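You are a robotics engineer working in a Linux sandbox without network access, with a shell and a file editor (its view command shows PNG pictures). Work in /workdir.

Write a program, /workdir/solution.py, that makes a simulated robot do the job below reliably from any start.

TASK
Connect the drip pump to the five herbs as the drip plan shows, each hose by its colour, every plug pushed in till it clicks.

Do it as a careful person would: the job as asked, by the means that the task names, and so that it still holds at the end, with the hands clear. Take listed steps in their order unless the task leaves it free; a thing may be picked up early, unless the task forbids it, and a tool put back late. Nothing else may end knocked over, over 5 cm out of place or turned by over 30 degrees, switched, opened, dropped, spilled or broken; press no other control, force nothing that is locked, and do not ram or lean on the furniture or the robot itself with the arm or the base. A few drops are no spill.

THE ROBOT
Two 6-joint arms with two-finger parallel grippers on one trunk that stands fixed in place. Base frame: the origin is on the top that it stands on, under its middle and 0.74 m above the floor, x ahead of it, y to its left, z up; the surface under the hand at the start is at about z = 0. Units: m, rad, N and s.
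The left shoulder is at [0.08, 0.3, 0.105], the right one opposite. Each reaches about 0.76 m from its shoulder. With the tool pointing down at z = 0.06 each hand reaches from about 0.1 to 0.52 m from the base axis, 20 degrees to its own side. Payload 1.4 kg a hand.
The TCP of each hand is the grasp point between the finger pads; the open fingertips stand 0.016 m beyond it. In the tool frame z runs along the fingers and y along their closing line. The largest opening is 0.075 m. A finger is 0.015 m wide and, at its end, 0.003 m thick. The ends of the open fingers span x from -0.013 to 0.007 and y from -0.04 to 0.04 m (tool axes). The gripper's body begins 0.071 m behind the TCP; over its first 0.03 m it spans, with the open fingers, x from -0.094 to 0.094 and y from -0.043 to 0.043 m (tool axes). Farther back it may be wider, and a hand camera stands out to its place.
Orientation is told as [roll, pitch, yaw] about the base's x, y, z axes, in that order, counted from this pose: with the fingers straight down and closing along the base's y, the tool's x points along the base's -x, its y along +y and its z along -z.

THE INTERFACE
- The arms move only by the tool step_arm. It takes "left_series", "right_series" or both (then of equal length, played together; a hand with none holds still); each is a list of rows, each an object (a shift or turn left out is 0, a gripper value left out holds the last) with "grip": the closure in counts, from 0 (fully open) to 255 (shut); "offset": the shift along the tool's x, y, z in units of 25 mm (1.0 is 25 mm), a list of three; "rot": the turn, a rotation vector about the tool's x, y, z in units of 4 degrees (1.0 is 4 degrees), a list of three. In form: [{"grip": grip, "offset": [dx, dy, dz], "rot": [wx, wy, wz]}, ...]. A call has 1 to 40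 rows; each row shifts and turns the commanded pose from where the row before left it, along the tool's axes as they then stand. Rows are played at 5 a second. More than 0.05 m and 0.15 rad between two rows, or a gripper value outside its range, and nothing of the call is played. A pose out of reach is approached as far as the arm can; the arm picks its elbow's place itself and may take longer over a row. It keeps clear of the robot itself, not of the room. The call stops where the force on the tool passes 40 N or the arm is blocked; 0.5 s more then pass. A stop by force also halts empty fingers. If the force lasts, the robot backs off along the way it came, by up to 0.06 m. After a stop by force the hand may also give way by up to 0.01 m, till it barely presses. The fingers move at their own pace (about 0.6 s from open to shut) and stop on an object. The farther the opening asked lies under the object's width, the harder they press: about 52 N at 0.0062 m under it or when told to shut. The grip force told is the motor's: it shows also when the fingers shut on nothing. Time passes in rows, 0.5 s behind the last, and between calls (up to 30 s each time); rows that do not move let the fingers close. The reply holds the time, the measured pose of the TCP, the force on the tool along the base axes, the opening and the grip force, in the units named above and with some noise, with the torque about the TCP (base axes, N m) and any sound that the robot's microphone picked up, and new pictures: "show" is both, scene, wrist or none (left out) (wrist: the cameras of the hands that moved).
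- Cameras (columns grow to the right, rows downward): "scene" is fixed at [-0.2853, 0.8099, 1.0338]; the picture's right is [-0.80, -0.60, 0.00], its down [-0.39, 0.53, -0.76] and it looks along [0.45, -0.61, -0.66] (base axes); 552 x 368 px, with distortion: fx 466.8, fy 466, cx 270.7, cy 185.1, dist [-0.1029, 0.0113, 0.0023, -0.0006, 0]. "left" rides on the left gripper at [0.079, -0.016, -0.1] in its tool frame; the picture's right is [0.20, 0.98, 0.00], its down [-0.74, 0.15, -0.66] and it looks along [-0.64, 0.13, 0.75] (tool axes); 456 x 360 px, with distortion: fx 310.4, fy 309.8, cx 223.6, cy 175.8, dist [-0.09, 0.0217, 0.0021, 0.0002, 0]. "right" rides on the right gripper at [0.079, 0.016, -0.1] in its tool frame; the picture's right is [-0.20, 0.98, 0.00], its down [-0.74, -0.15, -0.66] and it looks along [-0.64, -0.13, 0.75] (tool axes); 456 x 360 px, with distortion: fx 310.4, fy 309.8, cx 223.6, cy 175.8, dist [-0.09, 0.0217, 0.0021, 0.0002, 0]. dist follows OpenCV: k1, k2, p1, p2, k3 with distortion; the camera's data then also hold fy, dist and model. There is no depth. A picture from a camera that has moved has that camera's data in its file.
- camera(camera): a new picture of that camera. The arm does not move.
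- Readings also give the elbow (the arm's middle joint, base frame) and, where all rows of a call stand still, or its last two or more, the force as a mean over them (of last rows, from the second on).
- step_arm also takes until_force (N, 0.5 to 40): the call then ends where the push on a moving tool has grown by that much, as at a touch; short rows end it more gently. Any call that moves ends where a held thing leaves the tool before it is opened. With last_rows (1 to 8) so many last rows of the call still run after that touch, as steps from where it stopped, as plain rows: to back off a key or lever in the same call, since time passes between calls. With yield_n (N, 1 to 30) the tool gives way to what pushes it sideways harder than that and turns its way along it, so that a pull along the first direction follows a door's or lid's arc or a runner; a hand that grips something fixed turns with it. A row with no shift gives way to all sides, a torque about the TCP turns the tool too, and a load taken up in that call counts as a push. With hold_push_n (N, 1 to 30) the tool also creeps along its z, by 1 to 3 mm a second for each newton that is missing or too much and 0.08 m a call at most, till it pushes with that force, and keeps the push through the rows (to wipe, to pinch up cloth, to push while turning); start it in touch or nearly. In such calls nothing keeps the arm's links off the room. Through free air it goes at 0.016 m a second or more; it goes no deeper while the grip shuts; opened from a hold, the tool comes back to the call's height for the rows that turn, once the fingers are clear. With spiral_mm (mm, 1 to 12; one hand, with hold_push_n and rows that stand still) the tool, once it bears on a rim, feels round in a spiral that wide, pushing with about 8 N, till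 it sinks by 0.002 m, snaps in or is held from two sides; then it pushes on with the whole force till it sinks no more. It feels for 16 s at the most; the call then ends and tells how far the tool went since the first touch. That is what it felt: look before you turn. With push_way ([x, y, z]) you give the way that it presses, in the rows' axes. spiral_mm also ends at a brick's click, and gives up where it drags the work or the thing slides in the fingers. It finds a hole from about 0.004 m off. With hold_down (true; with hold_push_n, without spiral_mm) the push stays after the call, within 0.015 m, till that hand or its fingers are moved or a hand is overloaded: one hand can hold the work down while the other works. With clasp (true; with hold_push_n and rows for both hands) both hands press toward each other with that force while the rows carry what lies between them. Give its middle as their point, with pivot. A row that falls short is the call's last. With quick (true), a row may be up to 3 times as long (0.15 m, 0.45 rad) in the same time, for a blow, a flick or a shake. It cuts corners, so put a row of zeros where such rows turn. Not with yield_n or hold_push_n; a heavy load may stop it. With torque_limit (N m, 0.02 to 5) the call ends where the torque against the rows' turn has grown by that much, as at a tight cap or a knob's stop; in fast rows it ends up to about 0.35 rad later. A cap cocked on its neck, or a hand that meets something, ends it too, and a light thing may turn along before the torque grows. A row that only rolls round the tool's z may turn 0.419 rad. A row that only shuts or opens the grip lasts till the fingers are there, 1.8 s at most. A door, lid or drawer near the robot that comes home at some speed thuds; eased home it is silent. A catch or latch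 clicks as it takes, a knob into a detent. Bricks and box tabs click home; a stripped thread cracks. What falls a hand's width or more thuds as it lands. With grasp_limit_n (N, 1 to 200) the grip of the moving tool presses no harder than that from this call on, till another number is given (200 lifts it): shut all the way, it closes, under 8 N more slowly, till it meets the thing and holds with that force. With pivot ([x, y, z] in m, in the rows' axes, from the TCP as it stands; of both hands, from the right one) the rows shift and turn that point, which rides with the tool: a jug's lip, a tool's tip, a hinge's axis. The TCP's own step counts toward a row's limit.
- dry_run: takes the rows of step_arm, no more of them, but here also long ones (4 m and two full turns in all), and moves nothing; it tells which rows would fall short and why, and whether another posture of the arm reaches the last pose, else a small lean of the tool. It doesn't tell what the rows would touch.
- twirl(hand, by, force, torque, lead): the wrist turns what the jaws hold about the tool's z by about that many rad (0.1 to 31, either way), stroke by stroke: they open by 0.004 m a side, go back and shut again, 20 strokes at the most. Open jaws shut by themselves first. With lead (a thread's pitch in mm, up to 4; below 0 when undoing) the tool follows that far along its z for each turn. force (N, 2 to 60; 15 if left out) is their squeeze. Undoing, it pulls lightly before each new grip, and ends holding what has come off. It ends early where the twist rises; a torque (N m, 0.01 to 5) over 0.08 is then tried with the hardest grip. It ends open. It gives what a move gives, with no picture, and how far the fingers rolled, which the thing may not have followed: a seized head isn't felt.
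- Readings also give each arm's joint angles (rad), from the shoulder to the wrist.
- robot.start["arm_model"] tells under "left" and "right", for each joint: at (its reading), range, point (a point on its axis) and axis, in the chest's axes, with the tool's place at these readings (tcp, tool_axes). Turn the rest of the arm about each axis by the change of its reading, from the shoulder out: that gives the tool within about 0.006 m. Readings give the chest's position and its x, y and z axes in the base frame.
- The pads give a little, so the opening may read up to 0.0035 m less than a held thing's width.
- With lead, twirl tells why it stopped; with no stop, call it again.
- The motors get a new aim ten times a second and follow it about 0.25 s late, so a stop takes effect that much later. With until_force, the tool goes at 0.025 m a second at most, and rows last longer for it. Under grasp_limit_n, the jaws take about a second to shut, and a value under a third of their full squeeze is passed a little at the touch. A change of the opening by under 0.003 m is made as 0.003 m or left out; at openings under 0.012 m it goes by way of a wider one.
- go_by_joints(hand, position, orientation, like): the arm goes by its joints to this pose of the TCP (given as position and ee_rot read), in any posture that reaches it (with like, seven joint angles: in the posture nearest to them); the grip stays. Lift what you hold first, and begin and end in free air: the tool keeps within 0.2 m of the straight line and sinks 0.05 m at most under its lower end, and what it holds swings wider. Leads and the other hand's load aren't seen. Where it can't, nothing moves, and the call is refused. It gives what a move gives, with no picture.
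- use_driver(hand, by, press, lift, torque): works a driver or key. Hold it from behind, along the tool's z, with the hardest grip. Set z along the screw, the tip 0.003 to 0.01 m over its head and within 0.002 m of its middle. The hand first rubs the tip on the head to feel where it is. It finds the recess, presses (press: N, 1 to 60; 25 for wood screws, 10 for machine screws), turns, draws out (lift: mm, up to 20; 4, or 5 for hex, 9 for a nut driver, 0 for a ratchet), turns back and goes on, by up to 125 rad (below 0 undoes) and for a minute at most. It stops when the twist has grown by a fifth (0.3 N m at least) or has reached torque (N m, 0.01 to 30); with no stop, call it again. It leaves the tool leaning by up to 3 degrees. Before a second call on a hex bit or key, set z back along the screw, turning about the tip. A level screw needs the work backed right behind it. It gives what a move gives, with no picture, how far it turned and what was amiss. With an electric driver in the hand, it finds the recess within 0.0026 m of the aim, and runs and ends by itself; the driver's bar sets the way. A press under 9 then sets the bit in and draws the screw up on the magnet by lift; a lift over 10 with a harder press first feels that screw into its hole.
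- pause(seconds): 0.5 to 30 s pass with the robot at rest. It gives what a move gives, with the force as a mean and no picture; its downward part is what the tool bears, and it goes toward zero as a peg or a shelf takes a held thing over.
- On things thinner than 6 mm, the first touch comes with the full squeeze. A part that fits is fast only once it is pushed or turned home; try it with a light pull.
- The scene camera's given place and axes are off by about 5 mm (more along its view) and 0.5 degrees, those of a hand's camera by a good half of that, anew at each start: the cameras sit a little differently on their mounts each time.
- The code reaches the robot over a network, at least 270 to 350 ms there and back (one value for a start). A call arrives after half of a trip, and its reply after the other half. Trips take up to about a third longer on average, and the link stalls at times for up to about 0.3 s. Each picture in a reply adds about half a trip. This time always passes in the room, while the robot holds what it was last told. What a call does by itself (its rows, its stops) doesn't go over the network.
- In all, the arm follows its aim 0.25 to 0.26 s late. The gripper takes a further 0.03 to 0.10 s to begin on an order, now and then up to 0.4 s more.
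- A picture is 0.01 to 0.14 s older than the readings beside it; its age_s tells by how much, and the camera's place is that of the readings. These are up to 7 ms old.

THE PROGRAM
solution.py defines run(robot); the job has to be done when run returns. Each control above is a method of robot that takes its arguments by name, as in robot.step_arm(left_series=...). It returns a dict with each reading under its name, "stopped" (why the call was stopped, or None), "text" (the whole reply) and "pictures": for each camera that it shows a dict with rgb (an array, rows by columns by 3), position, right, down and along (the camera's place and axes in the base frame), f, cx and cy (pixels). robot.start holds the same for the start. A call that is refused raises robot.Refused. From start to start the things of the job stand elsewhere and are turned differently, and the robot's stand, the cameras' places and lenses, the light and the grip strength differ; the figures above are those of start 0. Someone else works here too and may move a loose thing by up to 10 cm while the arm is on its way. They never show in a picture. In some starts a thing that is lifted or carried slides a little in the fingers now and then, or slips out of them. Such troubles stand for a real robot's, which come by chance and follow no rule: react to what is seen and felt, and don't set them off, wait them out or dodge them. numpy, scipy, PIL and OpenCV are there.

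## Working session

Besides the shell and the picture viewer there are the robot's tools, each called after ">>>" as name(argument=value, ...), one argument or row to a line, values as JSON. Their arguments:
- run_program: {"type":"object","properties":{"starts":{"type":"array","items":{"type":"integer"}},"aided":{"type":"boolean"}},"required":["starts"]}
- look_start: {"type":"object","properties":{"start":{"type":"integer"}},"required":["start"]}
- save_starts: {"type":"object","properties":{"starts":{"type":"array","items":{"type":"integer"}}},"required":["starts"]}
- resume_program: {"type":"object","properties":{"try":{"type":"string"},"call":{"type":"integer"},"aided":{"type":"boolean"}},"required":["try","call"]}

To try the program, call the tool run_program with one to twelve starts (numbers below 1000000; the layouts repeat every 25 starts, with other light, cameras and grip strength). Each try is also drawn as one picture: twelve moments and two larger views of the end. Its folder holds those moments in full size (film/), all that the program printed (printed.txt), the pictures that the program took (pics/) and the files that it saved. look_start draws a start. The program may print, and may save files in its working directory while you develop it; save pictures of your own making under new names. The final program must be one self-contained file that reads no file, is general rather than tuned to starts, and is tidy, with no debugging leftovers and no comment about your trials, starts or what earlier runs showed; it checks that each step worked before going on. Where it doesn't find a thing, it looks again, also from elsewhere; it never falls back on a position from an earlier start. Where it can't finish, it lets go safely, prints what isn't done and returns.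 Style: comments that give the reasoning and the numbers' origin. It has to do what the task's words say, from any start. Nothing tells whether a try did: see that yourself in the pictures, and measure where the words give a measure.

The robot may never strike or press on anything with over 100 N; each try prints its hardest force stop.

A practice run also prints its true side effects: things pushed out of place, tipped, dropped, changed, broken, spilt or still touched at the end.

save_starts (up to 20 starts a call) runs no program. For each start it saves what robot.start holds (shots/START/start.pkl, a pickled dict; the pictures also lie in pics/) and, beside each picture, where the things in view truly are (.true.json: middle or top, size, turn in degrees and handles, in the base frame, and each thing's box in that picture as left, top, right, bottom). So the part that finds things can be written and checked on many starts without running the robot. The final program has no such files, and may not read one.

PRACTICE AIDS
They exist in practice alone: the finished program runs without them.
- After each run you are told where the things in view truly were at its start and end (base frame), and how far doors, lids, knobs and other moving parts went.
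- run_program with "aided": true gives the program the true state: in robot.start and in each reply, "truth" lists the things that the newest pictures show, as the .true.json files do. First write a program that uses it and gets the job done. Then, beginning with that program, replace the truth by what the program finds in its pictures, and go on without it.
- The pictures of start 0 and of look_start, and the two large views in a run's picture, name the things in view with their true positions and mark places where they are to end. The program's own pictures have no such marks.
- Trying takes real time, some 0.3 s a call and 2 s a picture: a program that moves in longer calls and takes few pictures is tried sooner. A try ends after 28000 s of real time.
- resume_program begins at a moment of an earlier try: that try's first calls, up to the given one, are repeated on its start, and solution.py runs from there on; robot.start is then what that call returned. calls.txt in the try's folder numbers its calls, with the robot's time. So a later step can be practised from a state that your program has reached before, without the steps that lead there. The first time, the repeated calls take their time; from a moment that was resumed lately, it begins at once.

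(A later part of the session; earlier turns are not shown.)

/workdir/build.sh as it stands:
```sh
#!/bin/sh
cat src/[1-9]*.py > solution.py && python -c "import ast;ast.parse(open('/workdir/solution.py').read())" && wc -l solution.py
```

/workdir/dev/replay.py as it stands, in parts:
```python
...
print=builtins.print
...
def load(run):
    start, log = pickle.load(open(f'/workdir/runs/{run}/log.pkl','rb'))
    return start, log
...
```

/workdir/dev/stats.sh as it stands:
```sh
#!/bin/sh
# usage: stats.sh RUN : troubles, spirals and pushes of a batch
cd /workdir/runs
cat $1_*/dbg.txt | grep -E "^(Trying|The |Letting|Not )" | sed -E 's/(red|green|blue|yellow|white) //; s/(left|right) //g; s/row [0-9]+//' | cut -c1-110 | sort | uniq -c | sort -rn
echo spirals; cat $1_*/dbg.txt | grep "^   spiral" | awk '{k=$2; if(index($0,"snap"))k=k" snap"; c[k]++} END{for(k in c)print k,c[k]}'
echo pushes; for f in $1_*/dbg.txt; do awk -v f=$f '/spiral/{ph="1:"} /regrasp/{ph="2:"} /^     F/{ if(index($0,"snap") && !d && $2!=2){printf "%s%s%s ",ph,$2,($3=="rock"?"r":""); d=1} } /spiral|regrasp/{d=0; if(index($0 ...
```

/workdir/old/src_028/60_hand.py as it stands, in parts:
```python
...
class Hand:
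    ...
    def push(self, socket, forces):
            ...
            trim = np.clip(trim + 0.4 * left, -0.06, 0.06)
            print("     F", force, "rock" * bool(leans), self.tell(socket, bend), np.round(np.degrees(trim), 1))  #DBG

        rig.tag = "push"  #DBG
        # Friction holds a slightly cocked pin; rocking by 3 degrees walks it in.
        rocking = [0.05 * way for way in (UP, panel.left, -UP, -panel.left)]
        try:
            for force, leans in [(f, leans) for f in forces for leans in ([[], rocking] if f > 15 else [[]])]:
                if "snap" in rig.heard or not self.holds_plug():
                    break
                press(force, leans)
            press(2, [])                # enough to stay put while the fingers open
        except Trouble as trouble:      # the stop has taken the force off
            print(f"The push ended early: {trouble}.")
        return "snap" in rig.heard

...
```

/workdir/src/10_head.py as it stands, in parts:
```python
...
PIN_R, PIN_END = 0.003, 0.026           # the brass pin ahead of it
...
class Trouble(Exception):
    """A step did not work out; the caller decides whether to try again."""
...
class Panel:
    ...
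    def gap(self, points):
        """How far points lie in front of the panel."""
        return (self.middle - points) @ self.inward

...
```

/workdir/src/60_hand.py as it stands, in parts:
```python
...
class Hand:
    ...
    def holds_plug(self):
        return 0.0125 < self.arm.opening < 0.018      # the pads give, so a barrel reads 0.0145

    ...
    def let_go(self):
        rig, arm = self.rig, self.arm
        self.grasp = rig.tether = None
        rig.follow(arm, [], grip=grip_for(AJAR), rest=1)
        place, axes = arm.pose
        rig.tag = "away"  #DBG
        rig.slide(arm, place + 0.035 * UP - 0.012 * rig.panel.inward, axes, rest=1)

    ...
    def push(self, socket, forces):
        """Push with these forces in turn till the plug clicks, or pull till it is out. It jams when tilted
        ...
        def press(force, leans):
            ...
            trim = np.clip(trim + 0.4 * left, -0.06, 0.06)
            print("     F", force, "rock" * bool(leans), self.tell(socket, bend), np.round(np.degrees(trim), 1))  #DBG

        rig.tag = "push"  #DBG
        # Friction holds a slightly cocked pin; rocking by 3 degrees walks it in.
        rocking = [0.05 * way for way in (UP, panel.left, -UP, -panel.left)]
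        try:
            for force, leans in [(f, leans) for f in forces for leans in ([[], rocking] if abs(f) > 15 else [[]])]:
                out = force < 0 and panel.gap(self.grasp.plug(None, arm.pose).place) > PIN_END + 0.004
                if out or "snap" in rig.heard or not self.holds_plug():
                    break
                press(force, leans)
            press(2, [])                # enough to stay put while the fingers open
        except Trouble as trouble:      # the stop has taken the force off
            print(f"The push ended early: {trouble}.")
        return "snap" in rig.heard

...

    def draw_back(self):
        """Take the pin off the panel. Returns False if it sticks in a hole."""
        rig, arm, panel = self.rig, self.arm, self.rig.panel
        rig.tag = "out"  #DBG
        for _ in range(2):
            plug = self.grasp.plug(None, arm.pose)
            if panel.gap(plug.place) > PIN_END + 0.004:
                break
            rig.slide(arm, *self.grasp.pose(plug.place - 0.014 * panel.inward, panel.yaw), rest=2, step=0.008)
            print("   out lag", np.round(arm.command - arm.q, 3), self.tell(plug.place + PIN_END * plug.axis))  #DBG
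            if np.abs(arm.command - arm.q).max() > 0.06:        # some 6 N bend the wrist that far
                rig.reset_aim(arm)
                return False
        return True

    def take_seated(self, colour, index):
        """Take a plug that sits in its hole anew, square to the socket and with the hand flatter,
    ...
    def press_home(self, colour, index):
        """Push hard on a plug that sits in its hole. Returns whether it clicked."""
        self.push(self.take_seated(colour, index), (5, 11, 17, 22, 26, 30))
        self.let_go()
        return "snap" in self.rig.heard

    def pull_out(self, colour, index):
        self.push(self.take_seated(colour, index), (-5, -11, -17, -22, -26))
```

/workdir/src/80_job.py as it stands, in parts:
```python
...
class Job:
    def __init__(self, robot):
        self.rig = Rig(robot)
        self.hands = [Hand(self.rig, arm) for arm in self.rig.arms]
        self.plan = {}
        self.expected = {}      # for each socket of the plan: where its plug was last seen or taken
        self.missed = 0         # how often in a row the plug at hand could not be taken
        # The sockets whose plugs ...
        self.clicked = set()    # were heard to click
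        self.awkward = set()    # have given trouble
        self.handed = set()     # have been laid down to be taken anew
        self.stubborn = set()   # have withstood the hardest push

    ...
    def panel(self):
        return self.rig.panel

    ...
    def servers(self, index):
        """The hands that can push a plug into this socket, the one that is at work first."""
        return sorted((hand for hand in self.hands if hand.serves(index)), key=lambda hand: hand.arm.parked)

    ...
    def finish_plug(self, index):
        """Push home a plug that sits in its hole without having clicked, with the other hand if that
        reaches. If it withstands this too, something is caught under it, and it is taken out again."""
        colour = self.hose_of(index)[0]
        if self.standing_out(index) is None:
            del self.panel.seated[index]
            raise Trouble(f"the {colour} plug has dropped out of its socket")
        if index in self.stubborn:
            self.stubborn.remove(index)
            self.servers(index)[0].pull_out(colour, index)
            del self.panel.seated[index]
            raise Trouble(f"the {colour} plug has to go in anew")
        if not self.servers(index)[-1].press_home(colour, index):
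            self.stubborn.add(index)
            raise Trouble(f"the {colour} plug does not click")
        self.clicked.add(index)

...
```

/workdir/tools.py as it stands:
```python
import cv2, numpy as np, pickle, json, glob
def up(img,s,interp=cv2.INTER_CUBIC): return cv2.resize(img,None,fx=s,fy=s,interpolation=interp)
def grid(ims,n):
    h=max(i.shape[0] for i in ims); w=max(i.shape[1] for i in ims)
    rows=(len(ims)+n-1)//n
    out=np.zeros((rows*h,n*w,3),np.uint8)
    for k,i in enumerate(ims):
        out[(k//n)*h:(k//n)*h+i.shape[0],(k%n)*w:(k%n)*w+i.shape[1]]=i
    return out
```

```bash
cd /workdir && python3 - <<'EOF'
def sub(path, old, new):
    s=open(path).read(); assert s.count(old)==1, (path, s.count(old), old[:60]); open(path,'w').write(s.replace(old,new))
H='src/60_hand.py'; J='src/80_job.py'
sub(H,'''                out = force < 0 and panel.gap(self.grasp.plug(None, arm.pose).place) > PIN_END + 0.004
                if out or "snap" in rig.heard or not self.holds_plug():
                    break
                press(force, leans)
''','''                if "snap" in rig.heard or not self.holds_plug():
                    break
                press(force, leans)
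                if force < 0 and self.is_off_panel():
                    return False
''')
sub(H,'''    def draw_back(self):''','''    def is_off_panel(self):
        return self.rig.panel.gap(self.grasp.plug(None, self.arm.pose).place) > PIN_END + 0.004

    def draw_back(self):''')
sub(H,'''            plug = self.grasp.plug(None, arm.pose)
            if panel.gap(plug.place) > PIN_END + 0.004:
                break
''','''            if self.is_off_panel():
                break
            plug = self.grasp.plug(None, arm.pose)
''')
sub(H,'''    def pull_out(self, colour, index):
        self.push(self.take_seated(colour, index), (-5, -11, -17, -22, -26))
''','''    def pull_out(self, colour, index):
        """Pull lightly on a plug that sits in its hole. Returns whether it came out. Set free, the wrist
        springs down by 2.6 mm per newton, so after a harder pull the hand would strike the table."""
        self.push(self.take_seated(colour, index), (-5, -8, -11))
        return self.is_off_panel() and self.holds_plug()
''')
sub(J,'''        reaches. If it withstands this too, something is caught under it, and it is taken out again."""''','''        reaches. If it withstands this too, a pull tells whether it is fast all the same, or whether
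        something is caught under it."""''')
sub(J,'''            self.servers(index)[0].pull_out(colour, index)
            del self.panel.seated[index]
            raise Trouble(f"the {colour} plug has to go in anew")
        if not self.servers(index)[-1].press_home(colour, index):''','''            hand = self.servers(index)[0]
            if hand.pull_out(colour, index):
                del self.panel.seated[index]
                raise Trouble(f"the {colour} plug has to go in anew")
            hand.let_go()
        elif not self.servers(index)[-1].press_home(colour, index):''')
sub(J,"# were heard to click","# have clicked")
EOF
./build.sh && python3 -c "import solution" && rm -rf old/src_030 && cp -r src old/src_030 && rm -f runs/027_*/log.pkl; df -h /workdir | tail -1
```

```text
2032 solution.py
/dev/vda        252G  3.4G   78G   5% /
```

>>> run_program(
  starts=[77,81,82,83,86,89,94,96,98,79,75,90],
  aided=true,
)

```text
start 77: the program ran to its end; ended at 2142 s after 1081 calls; force stops 0; side effects: none; picture: runs/030_start77/film.png
truly, at the start (base frame, m): blue hose middle [0.381, 0.121, 0.004]; blue plug middle [0.346, 0.353, 0.008], turned 40.0 degrees; blue plug middle [0.422, -0.11, 0.008], turned 56.0 degrees; yellow hose middle [0.159, -0.002, 0.004]; yellow plug middle [0.149, -0.236, 0.008], turned 47.0 degrees; red hose middle [0.324, -0.058, 0.011]; red plug middle [0.319, 0.176, 0.008], turned -173.0 degrees; red plug middle [0.304, -0.29, 0.01], turned -20.0 degrees; white hose middle [0.302, 0.01, 0.007]; white plug middle [0.256, 0.24, 0.008], turned 5.0 degrees; white plug middle [0.371, -0.214, 0.008], turned -158.0 degrees; green hose middle [0.299, 0.022, 0.004]; green plug middle [0.32, 0.255,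 0.008], turned 17.0 degrees
truly, at the end (base frame, m): blue hose middle [0.342, 0.22, 0.038]; blue plug middle [0.419, 0.38, 0.05], turned 86.0 degrees; yellow hose middle [0.306, -0.066, 0.041]; yellow plug middle [0.419, 0.04, 0.05], turned 167.0 degrees; yellow plug middle [0.418, -0.18, 0.05], turned 103.0 degrees; red hose middle [0.316, 0.139, 0.034]; red plug middle [0.418, 0.28, 0.05], turned -167.0 degrees; red plug middle [0.419, 0.0, 0.05], turned 16.0 degrees; white hose middle [0.322, 0.032, 0.05]; white plug middle [0.419, -0.04, 0.049], turned -86.0 degrees; green hose middle [0.316, -0.149, 0.031]; green plug middle [0.419, -0.079, 0.05], turned 90.0 degrees; green plug middle [0.418, -0.28, 0.05], turned 178.0 degrees
clicked [0, 1, 2, 3, 4, 5, 6, 7, 8, 9] seated [0, 1, 2, 3, 4, 5, 6, 7, 8, 9] t 2142

start 81: the program ran to its end; ended at 1161 s after 557 calls; force stops 0; side effects: none; picture: runs/030_start81/film.png
truly, at the start (base frame, m): blue hose middle [0.282, -0.056, 0.004]; blue plug middle [0.292, -0.291, 0.008], turned 41.0 degrees; yellow hose middle [0.159, 0.092, 0.004]; yellow plug middle [0.165, 0.326, 0.008], turned 30.0 degrees; yellow plug middle [0.153, -0.143, 0.008], turned 48.0 degrees; red hose middle [0.378, -0.035, 0.004]; red plug middle [0.365, 0.199, 0.008], turned 167.0 degrees; red plug middle [0.372, -0.269, 0.008], turned 60.0 degrees; white hose middle [0.233, -0.1, 0.004]; white plug middle [0.208, 0.133, 0.008], turned 21.0 degrees; white plug middle [0.257, -0.333, 0.008], turned 15.0 degrees; green hose middle [0.336, 0.073, 0.005]; green plug middle [0.28, 0.299, 0.008], turned 19.0 degrees; green plug middle [0.417, -0.147, 0.009], turned -68.0 degrees
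truly, at the end (base frame, m): blue hose middle [0.322, 0.228, 0.03]; blue plug middle [0.418, 0.379, 0.05], turned -37.0 degrees; blue plug middle [0.419, 0.08, 0.05], turned -168.0 degrees; yellow hose middle [0.308, -0.069, 0.03]; yellow plug middle [0.419, 0.04, 0.05], turned -70.0 degrees; yellow plug middle [0.418, -0.18, 0.05], turned -114.0 degrees; red hose middle [0.319, 0.14, 0.024]; red plug middle [0.418, 0.28, 0.05], turned -4.0 degrees; red plug middle [0.419, 0.0, 0.05], turned -144.0 degrees; white hose middle [0.309, 0.068, 0.027]; white plug middle [0.419, 0.18, 0.05], turned 21.0 degrees; white plug middle [0.419, -0.04, 0.05], turned -27.0 degrees; green hose middle [0.305, -0.18, 0.026]; green plug middle [0.419, -0.08, 0.05], turned -63.0 degrees; green plug middle [0.418, -0.28, 0.05], turned -175.0 degrees
clicked [0, 1, 2, 3, 4, 5, 6, 7, 8, 9] seated [0, 1, 2, 3, 4, 5, 6, 7, 8, 9] t 1161

start 82: the program ran to its end; ended at 1148 s after 556 calls; force stops 0; side effects: none; picture: runs/030_start82/film.png
truly, at the start (base frame, m): blue hose middle [0.362, 0.056, 0.004]; blue plug middle [0.345, 0.289, 0.008], turned 40.0 degrees; blue plug middle [0.415, -0.172, 0.008], turned 117.0 degrees; yellow hose middle [0.171, 0.084, 0.004]; yellow plug middle [0.194, 0.317, 0.008], turned 26.0 degrees; yellow plug middle [0.149, -0.15, 0.008], turned 44.0 degrees; red hose middle [0.391, -0.055, 0.007]; red plug middle [0.417, 0.178, 0.008], turned -7.0 degrees; red plug middle [0.357, -0.287, 0.008], turned 172.0 degrees; white hose middle [0.259, -0.078, 0.004]; white plug middle [0.216, 0.153, 0.008], turned 48.0 degrees; white plug middle [0.303, -0.308, 0.008], turned 45.0 degrees; green hose middle [0.279, -0.009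, 0.004]; green plug middle [0.244, 0.223, 0.008], turned 42.0 degrees; green plug middle [0.335, -0.236, 0.008], turned 101.0 degrees
truly, at the end (base frame, m): blue hose middle [0.322, 0.228, 0.035]; blue plug middle [0.419, 0.379, 0.05], turned 92.0 degrees; blue plug middle [0.418, 0.08, 0.05], turned 89.0 degrees; yellow hose middle [0.308, -0.069, 0.033]; yellow plug middle [0.419, 0.04, 0.05], turned 130.0 degrees; yellow plug middle [0.419, -0.18, 0.05], turned -174.0 degrees; red hose middle [0.319, 0.139, 0.026]; red plug middle [0.419, 0.28, 0.05], turned -135.0 degrees; red plug middle [0.419, 0.0, 0.05], turned 10.0 degrees; white hose middle [0.312, 0.057, 0.027]; white plug middle [0.418, 0.18, 0.05], turned 26.0 degrees; white plug middle [0.419, -0.04, 0.05], turned -168.0 degrees; green hose middle [0.314, -0.149, 0.03]; green plug middle [0.418, -0.079, 0.05], turned -22.0 degrees
clicked [0, 1, 2, 3, 4, 5, 6, 7, 8, 9] seated [0, 1, 2, 3, 4, 5, 6, 7, 8, 9] t 1148

start 83: the program ran to its end; ended at 1472 s after 704 calls; force stops 0; side effects: none; picture: runs/030_start83/film.png
truly, at the start (base frame, m): blue hose middle [0.354, -0.098, 0.004]; blue plug middle [0.361, 0.136, 0.008], turned 34.0 degrees; blue plug middle [0.346, -0.333, 0.008], turned 37.0 degrees; yellow hose middle [0.238, 0.147, 0.004]; yellow plug middle [0.182, -0.08, 0.008], turned 122.0 degrees; red hose middle [0.405, 0.005, 0.004]; red plug middle [0.405, 0.24, 0.008], turned 109.0 degrees; red plug middle [0.406, -0.229, 0.008], turned 18.0 degrees; white hose middle [0.259, -0.13, 0.006]; white plug middle [0.342, 0.084, 0.008], turned -64.0 degrees; white plug middle [0.243, -0.361, 0.008], turned 170.0 degrees; green hose middle [0.27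, -0.008, 0.005]; green plug middle [0.232, 0.223, 0.009], turned -107.0 degrees; green plug middle [0.3, -0.241, 0.008], turned 26.0 degrees
truly, at the end (base frame, m): blue hose middle [0.323, 0.227, 0.028]; blue plug middle [0.418, 0.379, 0.05], turned 20.0 degrees; blue plug middle [0.419, 0.08, 0.049], turned -100.0 degrees; yellow hose middle [0.307, -0.071, 0.032]; yellow plug middle [0.419, 0.04, 0.05], turned -53.0 degrees; yellow plug middle [0.419, -0.18, 0.05], turned 171.0 degrees; red hose middle [0.336, 0.162, 0.03]; red plug middle [0.419, 0.28, 0.05], turned 24.0 degrees; red plug middle [0.419, 0.0, 0.049], turned 96.0 degrees; white hose middle [0.308, 0.07, 0.029]; white plug middle [0.419, 0.18, 0.05], turned 90.0 degrees; white plug middle [0.419, -0.04, 0.05], turned 90.0 degrees; green hose middle [0.304, -0.18, 0.028]; green plug middle [0.419, -0.08, 0.05], turned -90.0 degrees; green plug middle [0.419, -0.28, 0.05], turned -91.0 degrees
clicked [0, 1, 2, 3, 4, 5, 6, 7, 8, 9] seated [0, 1, 2, 3, 4, 5, 6, 7, 8, 9] t 1472

start 86: the program ran to its end; ended at 1873 s after 1074 calls; force stops 3, the hardest at 40 N; side effects: none; picture: runs/030_start86/film.png
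truly, at the start (base frame, m): blue hose middle [0.267, 0.004, 0.004]; blue plug middle [0.263, 0.238, 0.008], turned 40.0 degrees; blue plug middle [0.272, -0.23, 0.008], turned 39.0 degrees; yellow hose middle [0.153, -0.035, 0.004]; yellow plug middle [0.156, 0.199, 0.008], turned 31.0 degrees; yellow plug middle [0.15, -0.27, 0.008], turned 49.0 degrees; red hose middle [0.371, 0.079, 0.004]; red plug middle [0.364, 0.313, 0.008], turned 111.0 degrees; red plug middle [0.379, -0.156, 0.008], turned 19.0 degrees; white hose middle [0.205, 0.116, 0.004]; white plug middle [0.238, -0.116, 0.008], turned 17.0 degrees; green hose middle [0.298, 0.098, 0.004]; green plug middle [0.282, 0.332, 0.008], turned 11.0 degrees; green plug middle [0.312, -0.136, 0.008], turned 16.0 degrees
truly, at the end (base frame, m): blue hose middle [0.321, 0.279, 0.031]; blue plug middle [0.418, 0.429, 0.05], turned -18.0 degrees; blue plug middle [0.418, 0.13, 0.05], turned -159.0 degrees; yellow hose middle [0.308, -0.035, 0.04]; yellow plug middle [0.419, 0.09, 0.05], turned -89.0 degrees; yellow plug middle [0.418, -0.13, 0.05], turned -92.0 degrees; red hose middle [0.326, 0.175, 0.032]; red plug middle [0.418, 0.33, 0.05], turned 66.0 degrees; red plug middle [0.419, 0.05, 0.049], turned 146.0 degrees; white hose middle [0.313, 0.102, 0.029]; white plug middle [0.419, 0.23, 0.05], turned -52.0 degrees; white plug middle [0.419, 0.009, 0.05], turned -105.0 degrees; green hose middle [0.312, -0.101, 0.034]; green plug middle [0.419, -0.029, 0.049], turned -6.0 degrees; green plug middle [0.418, -0.23, 0.05], turned 173.0 degrees
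clicked [0, 1, 2, 3, 4, 5, 6, 7, 8, 9] seated [0, 1, 2, 3, 4, 5, 6, 7, 8, 9] t 1873

start 89: the program ran to its end; ended at 2970 s after 1438 calls; force stops 3, the hardest at 88 N; side effects: none; picture: runs/030_start89/film.png
truly, at the start (base frame, m): blue hose middle [0.294, -0.106, 0.006]; blue plug middle [0.268, 0.125, 0.01], turned -129.0 degrees; blue plug middle [0.365, -0.327, 0.008], turned 19.0 degrees; yellow hose middle [0.151, -0.083, 0.004]; yellow plug middle [0.138, 0.151, 0.008], turned 61.0 degrees; yellow plug middle [0.166, -0.317, 0.008], turned 148.0 degrees; red hose middle [0.384, 0.026, 0.023]; red plug middle [0.367, 0.25, 0.008], turned 20.0 degrees; red plug middle [0.468, -0.138, 0.123], turned 112.0 degrees; white hose middle [0.203, -0.004, 0.004]; white plug middle [0.252, 0.225, 0.008], turned 8.0 degrees; white plug middle [0.14, -0.23, 0.008], turned -110.0 degrees; green hose middle [0.349, -0.066, 0.006]; green plug middle [0.388, 0.165, 0.008], turned -7.0 degrees; green plug middle [0.277, -0.289, 0.008], turned 157.0 degrees
truly, at the end (base frame, m): blue hose middle [0.322, 0.23, 0.03]; blue plug middle [0.418, 0.38, 0.05], turned -90.0 degrees; blue plug middle [0.419, 0.08, 0.05], turned -90.0 degrees; yellow hose middle [0.315, -0.045, 0.039]; yellow plug middle [0.418, 0.041, 0.05], turned 72.0 degrees; yellow plug middle [0.413, -0.047, 0.07], turned 133.0 degrees; red hose middle [0.321, 0.141, 0.025]; red plug middle [0.419, 0.28, 0.05], turned 90.0 degrees; red plug middle [0.419, 0.0, 0.049], turned 92.0 degrees; white hose middle [0.309, 0.067, 0.026]; white plug middle [0.419, 0.18, 0.05], turned 24.0 degrees; white plug middle [0.419, -0.04, 0.05], turned -144.0 degrees; green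 hose middle [0.318, -0.146, 0.041]; green plug middle [0.418, -0.08, 0.049], turned 31.0 degrees; green plug middle [0.418, -0.28, 0.05], turned 95.0 degrees
clicked [0, 1, 2, 3, 4, 5, 6, 7, 9] seated [0, 1, 2, 3, 4, 5, 6, 7, 9] t 2970

start 94: the program ran to its end; ended at 1025 s after 479 calls; force stops 1, the hardest at 60 N; side effects: none; picture: runs/030_start94/film.png
truly, at the start (base frame, m): blue hose middle [0.296, 0.247, 0.006]; blue plug middle [0.256, 0.478, 0.008], turned 22.0 degrees; blue plug middle [0.335, 0.015, 0.008], turned -171.0 degrees; yellow hose middle [0.163, 0.08, 0.004]; yellow plug middle [0.136, 0.312, 0.008], turned 39.0 degrees; yellow plug middle [0.191, -0.153, 0.008], turned 57.0 degrees; red hose middle [0.361, 0.102, 0.006]; red plug middle [0.348, 0.335, 0.008], turned 23.0 degrees; red plug middle [0.334, -0.127, 0.008], turned 163.0 degrees; white hose middle [0.292, 0.172, 0.004]; white plug middle [0.338, 0.402, 0.008], turned 41.0 degrees; white plug middle [0.228, -0.053, 0.008], turned 24.0 degrees; green hose middle [0.368, 0.014, 0.005]; green plug middle [0.403, 0.245, 0.008], turned -9.0 degrees; green plug middle [0.335, -0.218, 0.008], turned 12.0 degrees
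truly, at the end (base frame, m): blue hose middle [0.321, 0.33, 0.033]; blue plug middle [0.419, 0.48, 0.05], turned -88.0 degrees; blue plug middle [0.419, 0.18, 0.05], turned -91.0 degrees; yellow hose middle [0.307, 0.038, 0.042]; yellow plug middle [0.419, 0.14, 0.05], turned -93.0 degrees; yellow plug middle [0.419, -0.08, 0.05], turned 159.0 degrees; red hose middle [0.32, 0.24, 0.024]; red plug middle [0.419, 0.38, 0.05], turned 40.0 degrees; red plug middle [0.419, 0.1, 0.05], turned -152.0 degrees; white hose middle [0.326, 0.162, 0.047]; white plug middle [0.419, 0.28, 0.05], turned 73.0 degrees; white plug middle [0.418, 0.059, 0.05], turned -98.0 degrees; green hose middle [0.304, -0.082, 0.026]; green plug middle [0.419, 0.02, 0.05], turned -18.0 degrees; green plug middle [0.418, -0.18, 0.05], turned 179.0 degrees
clicked [0, 1, 2, 3, 4, 5, 6, 7, 8, 9] seated [0, 1, 2, 3, 4, 5, 6, 7, 8, 9] t 1024

start 96: the program ran to its end; ended at 1314 s after 662 calls; force stops 1, the hardest at 45 N; side effects: none; picture: runs/030_start96/film.png
truly, at the start (base frame, m): blue hose middle [0.268, -0.098, 0.004]; blue plug middle [0.265, 0.137, 0.008], turned 43.0 degrees; blue plug middle [0.271, -0.332, 0.008], turned 40.0 degrees; yellow hose middle [0.188, -0.164, 0.004]; yellow plug middle [0.192, 0.071, 0.008], turned 31.0 degrees; red hose middle [0.332, -0.171, 0.006]; red plug middle [0.419, 0.046, 0.008], turned 159.0 degrees; red plug middle [0.275, -0.398, 0.008], turned -9.0 degrees; white hose middle [0.361, 0.012, 0.004]; white plug middle [0.333, 0.245, 0.008], turned 43.0 degrees; white plug middle [0.389, -0.221, 0.008], turned 30.0 degrees; green hose middle [0.406, -0.132, 0.004]; green plug middle [0.406, 0.102, 0.008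], turned 58.0 degrees; green plug middle [0.404, -0.367, 0.008], turned 49.0 degrees
truly, at the end (base frame, m): blue hose middle [0.321, 0.126, 0.037]; blue plug middle [0.419, 0.28, 0.05], turned 14.0 degrees; blue plug middle [0.419, -0.02, 0.05], turned 180.0 degrees; yellow hose middle [0.307, -0.17, 0.035]; yellow plug middle [0.419, -0.06, 0.05], turned -108.0 degrees; yellow plug middle [0.418, -0.28, 0.05], turned -175.0 degrees; red hose middle [0.318, 0.04, 0.033]; red plug middle [0.419, 0.18, 0.05], turned 91.0 degrees; red plug middle [0.419, -0.1, 0.05], turned 89.0 degrees; white hose middle [0.341, 0.003, 0.05]; white plug middle [0.418, -0.141, 0.05], turned -91.0 degrees; green hose middle [0.338, -0.233, 0.043]; green plug middle [0.419, -0.179, 0.049], turned 5.0 degrees; green plug middle [0.419, -0.379, 0.05], turned 89.0 degrees
clicked [0, 1, 2, 3, 4, 5, 6, 7, 8, 9] seated [0, 1, 2, 3, 4, 5, 6, 7, 8, 9] t 1313

start 98: the program ran to its end; ended at 1314 s after 654 calls; force stops 0; side effects: none; picture: runs/030_start98/film.png
truly, at the start (base frame, m): blue hose middle [0.4, -0.129, 0.007]; blue plug middle [0.42, 0.104, 0.009], turned -172.0 degrees; blue plug middle [0.35, -0.358, 0.008], turned -19.0 degrees; yellow hose middle [0.183, 0.119, 0.004]; yellow plug middle [0.206, 0.352, 0.008], turned 26.0 degrees; yellow plug middle [0.161, -0.114, 0.008], turned 44.0 degrees; red hose middle [0.404, -0.038, 0.005]; red plug middle [0.385, 0.193, 0.01], turned -19.0 degrees; red plug middle [0.363, -0.265, 0.008], turned 163.0 degrees; white hose middle [0.242, -0.117, 0.004]; white plug middle [0.249, -0.351, 0.008], turned 11.0 degrees; green hose middle [0.345, -0.073, 0.004]; green plug middle [0.397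, -0.301, 0.008], turned 41.0 degrees
truly, at the end (base frame, m): blue hose middle [0.323, 0.233, 0.025]; blue plug middle [0.419, 0.38, 0.05], turned 91.0 degrees; blue plug middle [0.419, 0.081, 0.05], turned 91.0 degrees; yellow hose middle [0.308, -0.069, 0.028]; yellow plug middle [0.419, 0.04, 0.05], turned -4.0 degrees; yellow plug middle [0.418, -0.18, 0.05], turned -167.0 degrees; red hose middle [0.321, 0.128, 0.029]; red plug middle [0.419, 0.0, 0.05], turned 89.0 degrees; red plug middle [0.419, 0.28, 0.05], turned 91.0 degrees; white hose middle [0.309, 0.068, 0.025]; white plug middle [0.419, 0.18, 0.05], turned 34.0 degrees; white plug middle [0.419, -0.04, 0.05], turned -40.0 degrees; green hose middle [0.306, -0.181, 0.024]; green plug middle [0.419, -0.08, 0.05], turned 88.0 degrees; green plug middle [0.419, -0.28, 0.05], turned 91.0 degrees
clicked [0, 1, 2, 3, 4, 5, 6, 7, 8, 9] seated [0, 1, 2, 3, 4, 5, 6, 7, 8, 9] t 1314

start 79: the program ran to its end; ended at 1060 s after 557 calls; force stops 0; side effects: none; picture: runs/030_start79/film.png
truly, at the start (base frame, m): blue hose middle [0.309, -0.167, 0.006]; blue plug middle [0.188, 0.025, 0.013], turned 25.0 degrees; blue plug middle [0.35, -0.391, 0.008], turned 124.0 degrees; yellow hose middle [0.182, 0.065, 0.004]; yellow plug middle [0.172, 0.299, 0.008], turned 65.0 degrees; yellow plug middle [0.187, -0.17, 0.008], turned 97.0 degrees; red hose middle [0.374, 0.001, 0.004]; red plug middle [0.384, 0.235, 0.008], turned 108.0 degrees; red plug middle [0.365, -0.234, 0.008], turned 17.0 degrees; white hose middle [0.208, -0.089, 0.004]; white plug middle [0.217, 0.145, 0.008], turned 24.0 degrees; white plug middle [0.198, -0.324, 0.008], turned 13.0 degrees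; green hose middle [0.268, -0.091, 0.004]; green plug middle [0.318, 0.135, 0.008], turned -12.0 degrees; green plug middle [0.277, -0.323, 0.008], turned 94.0 degrees
truly, at the end (base frame, m): blue hose middle [0.322, 0.179, 0.029]; blue plug middle [0.419, 0.33, 0.05], turned 8.0 degrees; blue plug middle [0.418, 0.03, 0.05], turned 118.0 degrees; yellow hose middle [0.309, -0.119, 0.027]; yellow plug middle [0.419, -0.01, 0.05], turned -88.0 degrees; yellow plug middle [0.419, -0.23, 0.05], turned -179.0 degrees; red hose middle [0.357, 0.045, 0.036]; red plug middle [0.418, 0.229, 0.05], turned 34.0 degrees; red plug middle [0.419, -0.05, 0.049], turned 127.0 degrees; white hose middle [0.309, 0.019, 0.025]; white plug middle [0.419, 0.13, 0.05], turned 46.0 degrees; white plug middle [0.419, -0.09, 0.05], turned -179.0 degrees; green hose middle [0.321, -0.204, 0.023]; green plug middle [0.419, -0.13, 0.05], turned 112.0 degrees; green plug middle [0.419, -0.33, 0.05], turned -159.0 degrees
clicked [0, 1, 2, 3, 4, 5, 6, 7, 8, 9] seated [0, 1, 2, 3, 4, 5, 6, 7, 8, 9] t 1060

start 75: the program ran to its end; ended at 1828 s after 904 calls; force stops 1, the hardest at 44 N; side effects: none; picture: runs/030_start75/film.png
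truly, at the start (base frame, m): blue hose middle [0.397, -0.14, 0.004]; blue plug middle [0.401, -0.375, 0.008], turned 39.0 degrees; yellow hose middle [0.17, 0.051, 0.004]; yellow plug middle [0.205, 0.283, 0.008], turned 23.0 degrees; yellow plug middle [0.136, -0.181, 0.008], turned 41.0 degrees; red hose middle [0.372, -0.038, 0.004]; red plug middle [0.364, 0.196, 0.008], turned 111.0 degrees; red plug middle [0.381, -0.272, 0.008], turned 20.0 degrees; white hose middle [0.224, -0.104, 0.004]; white plug middle [0.238, 0.13, 0.008], turned 12.0 degrees; white plug middle [0.211, -0.339, 0.008], turned 6.0 degrees; green hose middle [0.32, -0.032, 0.004]; green plug middle [0.305, 0.202, 0.008], turned 11.0 degrees; green plug middle [0.333, -0.267, 0.008], turned 15.0 degrees
truly, at the end (base frame, m): blue hose middle [0.321, 0.232, 0.042]; blue plug middle [0.419, 0.379, 0.05], turned 91.0 degrees; blue plug middle [0.419, 0.08, 0.05], turned 91.0 degrees; yellow hose middle [0.369, -0.082, 0.033]; yellow plug middle [0.419, 0.04, 0.05], turned 88.0 degrees; yellow plug middle [0.418, -0.18, 0.051], turned 88.0 degrees; red hose middle [0.339, 0.106, 0.035]; red plug middle [0.419, 0.28, 0.05], turned 74.0 degrees; red plug middle [0.419, -0.001, 0.049], turned 151.0 degrees; white hose middle [0.326, 0.03, 0.051]; white plug middle [0.419, 0.18, 0.05], turned 168.0 degrees; white plug middle [0.419, -0.04, 0.05], turned 23.0 degrees; green hose middle [0.347, -0.127, 0.026]; green plug middle [0.419, -0.08, 0.05], turned 90.0 degrees; green plug middle [0.419, -0.279, 0.05], turned -150.0 degrees
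clicked [0, 1, 2, 3, 4, 5, 6, 7, 8, 9] seated [0, 1, 2, 3, 4, 5, 6, 7, 8, 9] t 1828

start 90: the program ran to its end; ended at 1060 s after 547 calls; force stops 0; side effects: none; picture: runs/030_start90/film.png
truly, at the start (base frame, m): blue hose middle [0.28, -0.251, 0.004]; blue plug middle [0.288, -0.017, 0.008], turned 43.0 degrees; blue plug middle [0.272, -0.486, 0.008], turned 68.0 degrees; yellow hose middle [0.2, 0.023, 0.004]; yellow plug middle [0.178, -0.211, 0.008], turned 65.0 degrees; red hose middle [0.391, -0.195, 0.004]; red plug middle [0.403, 0.039, 0.008], turned 106.0 degrees; red plug middle [0.38, -0.429, 0.008], turned 15.0 degrees; white hose middle [0.254, -0.182, 0.005]; white plug middle [0.245, 0.052, 0.008], turned 5.0 degrees; white plug middle [0.283, -0.415, 0.008], turned -94.0 degrees; green hose middle [0.35, -0.109, 0.004]; green plug middle [0.379, 0.123, 0.008], turned 0.0 degrees; green plug middle [0.319, -0.342, 0.008], turned 5.0 degrees
truly, at the end (base frame, m): blue hose middle [0.322, 0.129, 0.027]; blue plug middle [0.418, 0.28, 0.05], turned 8.0 degrees; blue plug middle [0.418, -0.02, 0.05], turned -128.0 degrees; yellow hose middle [0.307, -0.169, 0.033]; yellow plug middle [0.419, -0.06, 0.05], turned -171.0 degrees; yellow plug middle [0.418, -0.28, 0.05], turned -160.0 degrees; red hose middle [0.347, 0.004, 0.039]; red plug middle [0.418, 0.18, 0.05], turned 77.0 degrees; red plug middle [0.419, -0.1, 0.049], turned -119.0 degrees; white hose middle [0.314, -0.048, 0.027]; white plug middle [0.419, 0.08, 0.05], turned 19.0 degrees; white plug middle [0.419, -0.14, 0.05], turned -90.0 degrees; green hose middle [0.313, -0.251, 0.03]; green plug middle [0.419, -0.179, 0.05], turned -91.0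 degrees; green plug middle [0.418, -0.379, 0.05], turned -154.0 degrees
clicked [0, 1, 2, 3, 4, 5, 6, 7, 8, 9] seated [0, 1, 2, 3, 4, 5, 6, 7, 8, 9] t 1060
```

```bash
cd /workdir && dev/stats.sh 030 | head -40 && cat > dev/stops.py <<'EOF'
exec(open('/workdir/dev/replay.py').read())
import sys
for d in sorted(glob.glob(f'/workdir/runs/{sys.argv[1]}_*')):
    run=d.split('/')[-1]; start,log=load(run)
    for i,r in enumerate(log):
        if r.get('stopped') and r['tag']!='spiral' or r.get('stopped') and 'limit' in r['stopped']:
            if i and log[i-1]['time']==r['time']: continue
            print(run,i,'t %.0f'%r['time'],r['tag'],r['stopped'][:130])
EOF
python3 dev/stops.py 030
```

```text
     18 Trying again: the plug sits badly in the fingers.
     10 Trying again: the arm has no clear way aside.
      8 Trying again: the fingers did not close on the hose alone.
      7 Trying again: the hose cannot be reached.
      6 Trying again: the fingers did not close on the plug alone.
      5 Trying again: the arm stopped in  (hand): the held thing the tool; the commanded pose is now the measuone.
      4 Trying again: the plug is not where it was seen.
      4 Trying again: something keeps the fingers off the plug.
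      3 Trying again: the plug does not lie where it can be taken like this.
      3 Trying again: the arm stopped in  (hand): the force on the tool passed its limit at 40 N (the readings are fro
      3 Trying again: the arm fell short of its goal.
      1 Trying again: the plug does not find its hole.
      1 Trying again: the arm stopped in  (hand): the force on the tool passed its limit at 88 N (the readings are fro
      1 Trying again: the arm stopped in  (hand): the force on the tool passed its limit at 60 N (the readings are fro
      1 Trying again: the arm stopped in  (hand): the force on the tool passed its limit at 45 N (the readings are fro
      1 Not done: the hose has not clicked in at pot 4 from the left.
      1 Letting go where the hand is: the arm fell short of its goal.
spirals
sank 75
None 41
stopped 3
sank snap 28
pushes
S 1:16r 2:26r 1:21r S 2:22 1:21r 1:21 2:30r 1:21  030_start75/dbg.txt
2:22 1:16r 2:17r 1:21r 1:16r 1:21r 1:21r 2:22r 2:22r 1:16r  030_start77/dbg.txt
S 1:21 S S 1:21r 2:22r 1:16 2:17r S 1:21r  030_start79/dbg.txt
S 1:21 1:21 2:17r 1:16r 1:21 1:16r 1:16r 2:22 1:21  030_start81/dbg.txt
S 1:16r 2:22r 1:21 1:16r S S 1:21r 1:16r 1:16r  030_start82/dbg.txt
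S 1:16r S 1:21r 2:22r 1:21 S 1:21 1:21r S  030_start83/dbg.txt
S 1:21 1:21r 1:21r 2:22 2:17r S 1:16r 2:22 1:21  030_start86/dbg.txt
1:21 1:16r 2:22r 1:16r 1:21r 1:21 1:21r 1:16r 1:16r  030_start89/dbg.txt
S 1:21 2:26r 1:21 1:16r S 1:21 1:21r 2:26r 1:21r  030_start90/dbg.txt
1:21r 1:21 S S S S 2:17r S 1:21 1:21  030_start94/dbg.txt
2:22r 1:21r 1:16r 2:17r 2:22r 2:22 S 1:16r 1:16r 1:21  030_start96/dbg.txt
S 2:22r S 1:16r 2:17r 1:21r S 1:21r S 1:16r  030_start98/dbg.txt
030_start75 131 t 387 spiral stopped in row 3 (left hand): the force on the tool passed its limit at 44 N (the readings are from after the stop); the commanded
030_start77 590 t 1624 put stopped in row 13 (left hand): the held thing left the tool; the commanded pose is now the measured one
030_start79 196 t 545 carry stopped in row 3 (right hand): the held thing left the tool; the commanded pose is now the measured one
030_start86 124 t 358 spiral stopped in row 3 (right hand): the force on the tool passed its limit at 40 N (the readings are from after the stop); the commande
030_start86 153 t 437 carry stopped in row 18 (right hand): the held thing left the tool; the commanded pose is now the measured one
030_start86 345 t 1014 hose stopped in row 4 (right hand): the force on the tool passed its limit at 40 N (the readings are from after the stop); the commande
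030_start86 570 t 1737 shut stopped in row 1 (left hand): the force on the tool passed its limit at 40 N (the readings are from after the stop); the commanded
030_start89 224 t 606 spiral stopped in row 3 (left hand): the force on the tool passed its limit at 40 N (the readings are from after the stop); the commanded
030_start89 390 t 1035 down stopped in row 4 (right hand): the force on the tool passed its limit at 88 N (the readings are from after the stop); the commande
030_start89 705 t 2259 put stopped in row 32 (left hand): the force on the tool passed its limit at 40 N (the readings are from after the stop); the commande
030_start89 776 t 2475 put stopped in row 1 (left hand): the held thing left the tool; the commanded pose is now the measured one
030_start89 799 t 2544 put stopped in row 4 (left hand): the held thing left the tool; the commanded pose is now the measured one
030_start94 289 t 796 find stopped in row 11 (left hand): the force on the tool passed its limit at 60 N (the readings are from after the stop); the commande
030_start96 248 t 720 low stopped in row 7 (left hand): the force on the tool passed its limit at 45 N (the readings are from after the stop); the commanded
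```

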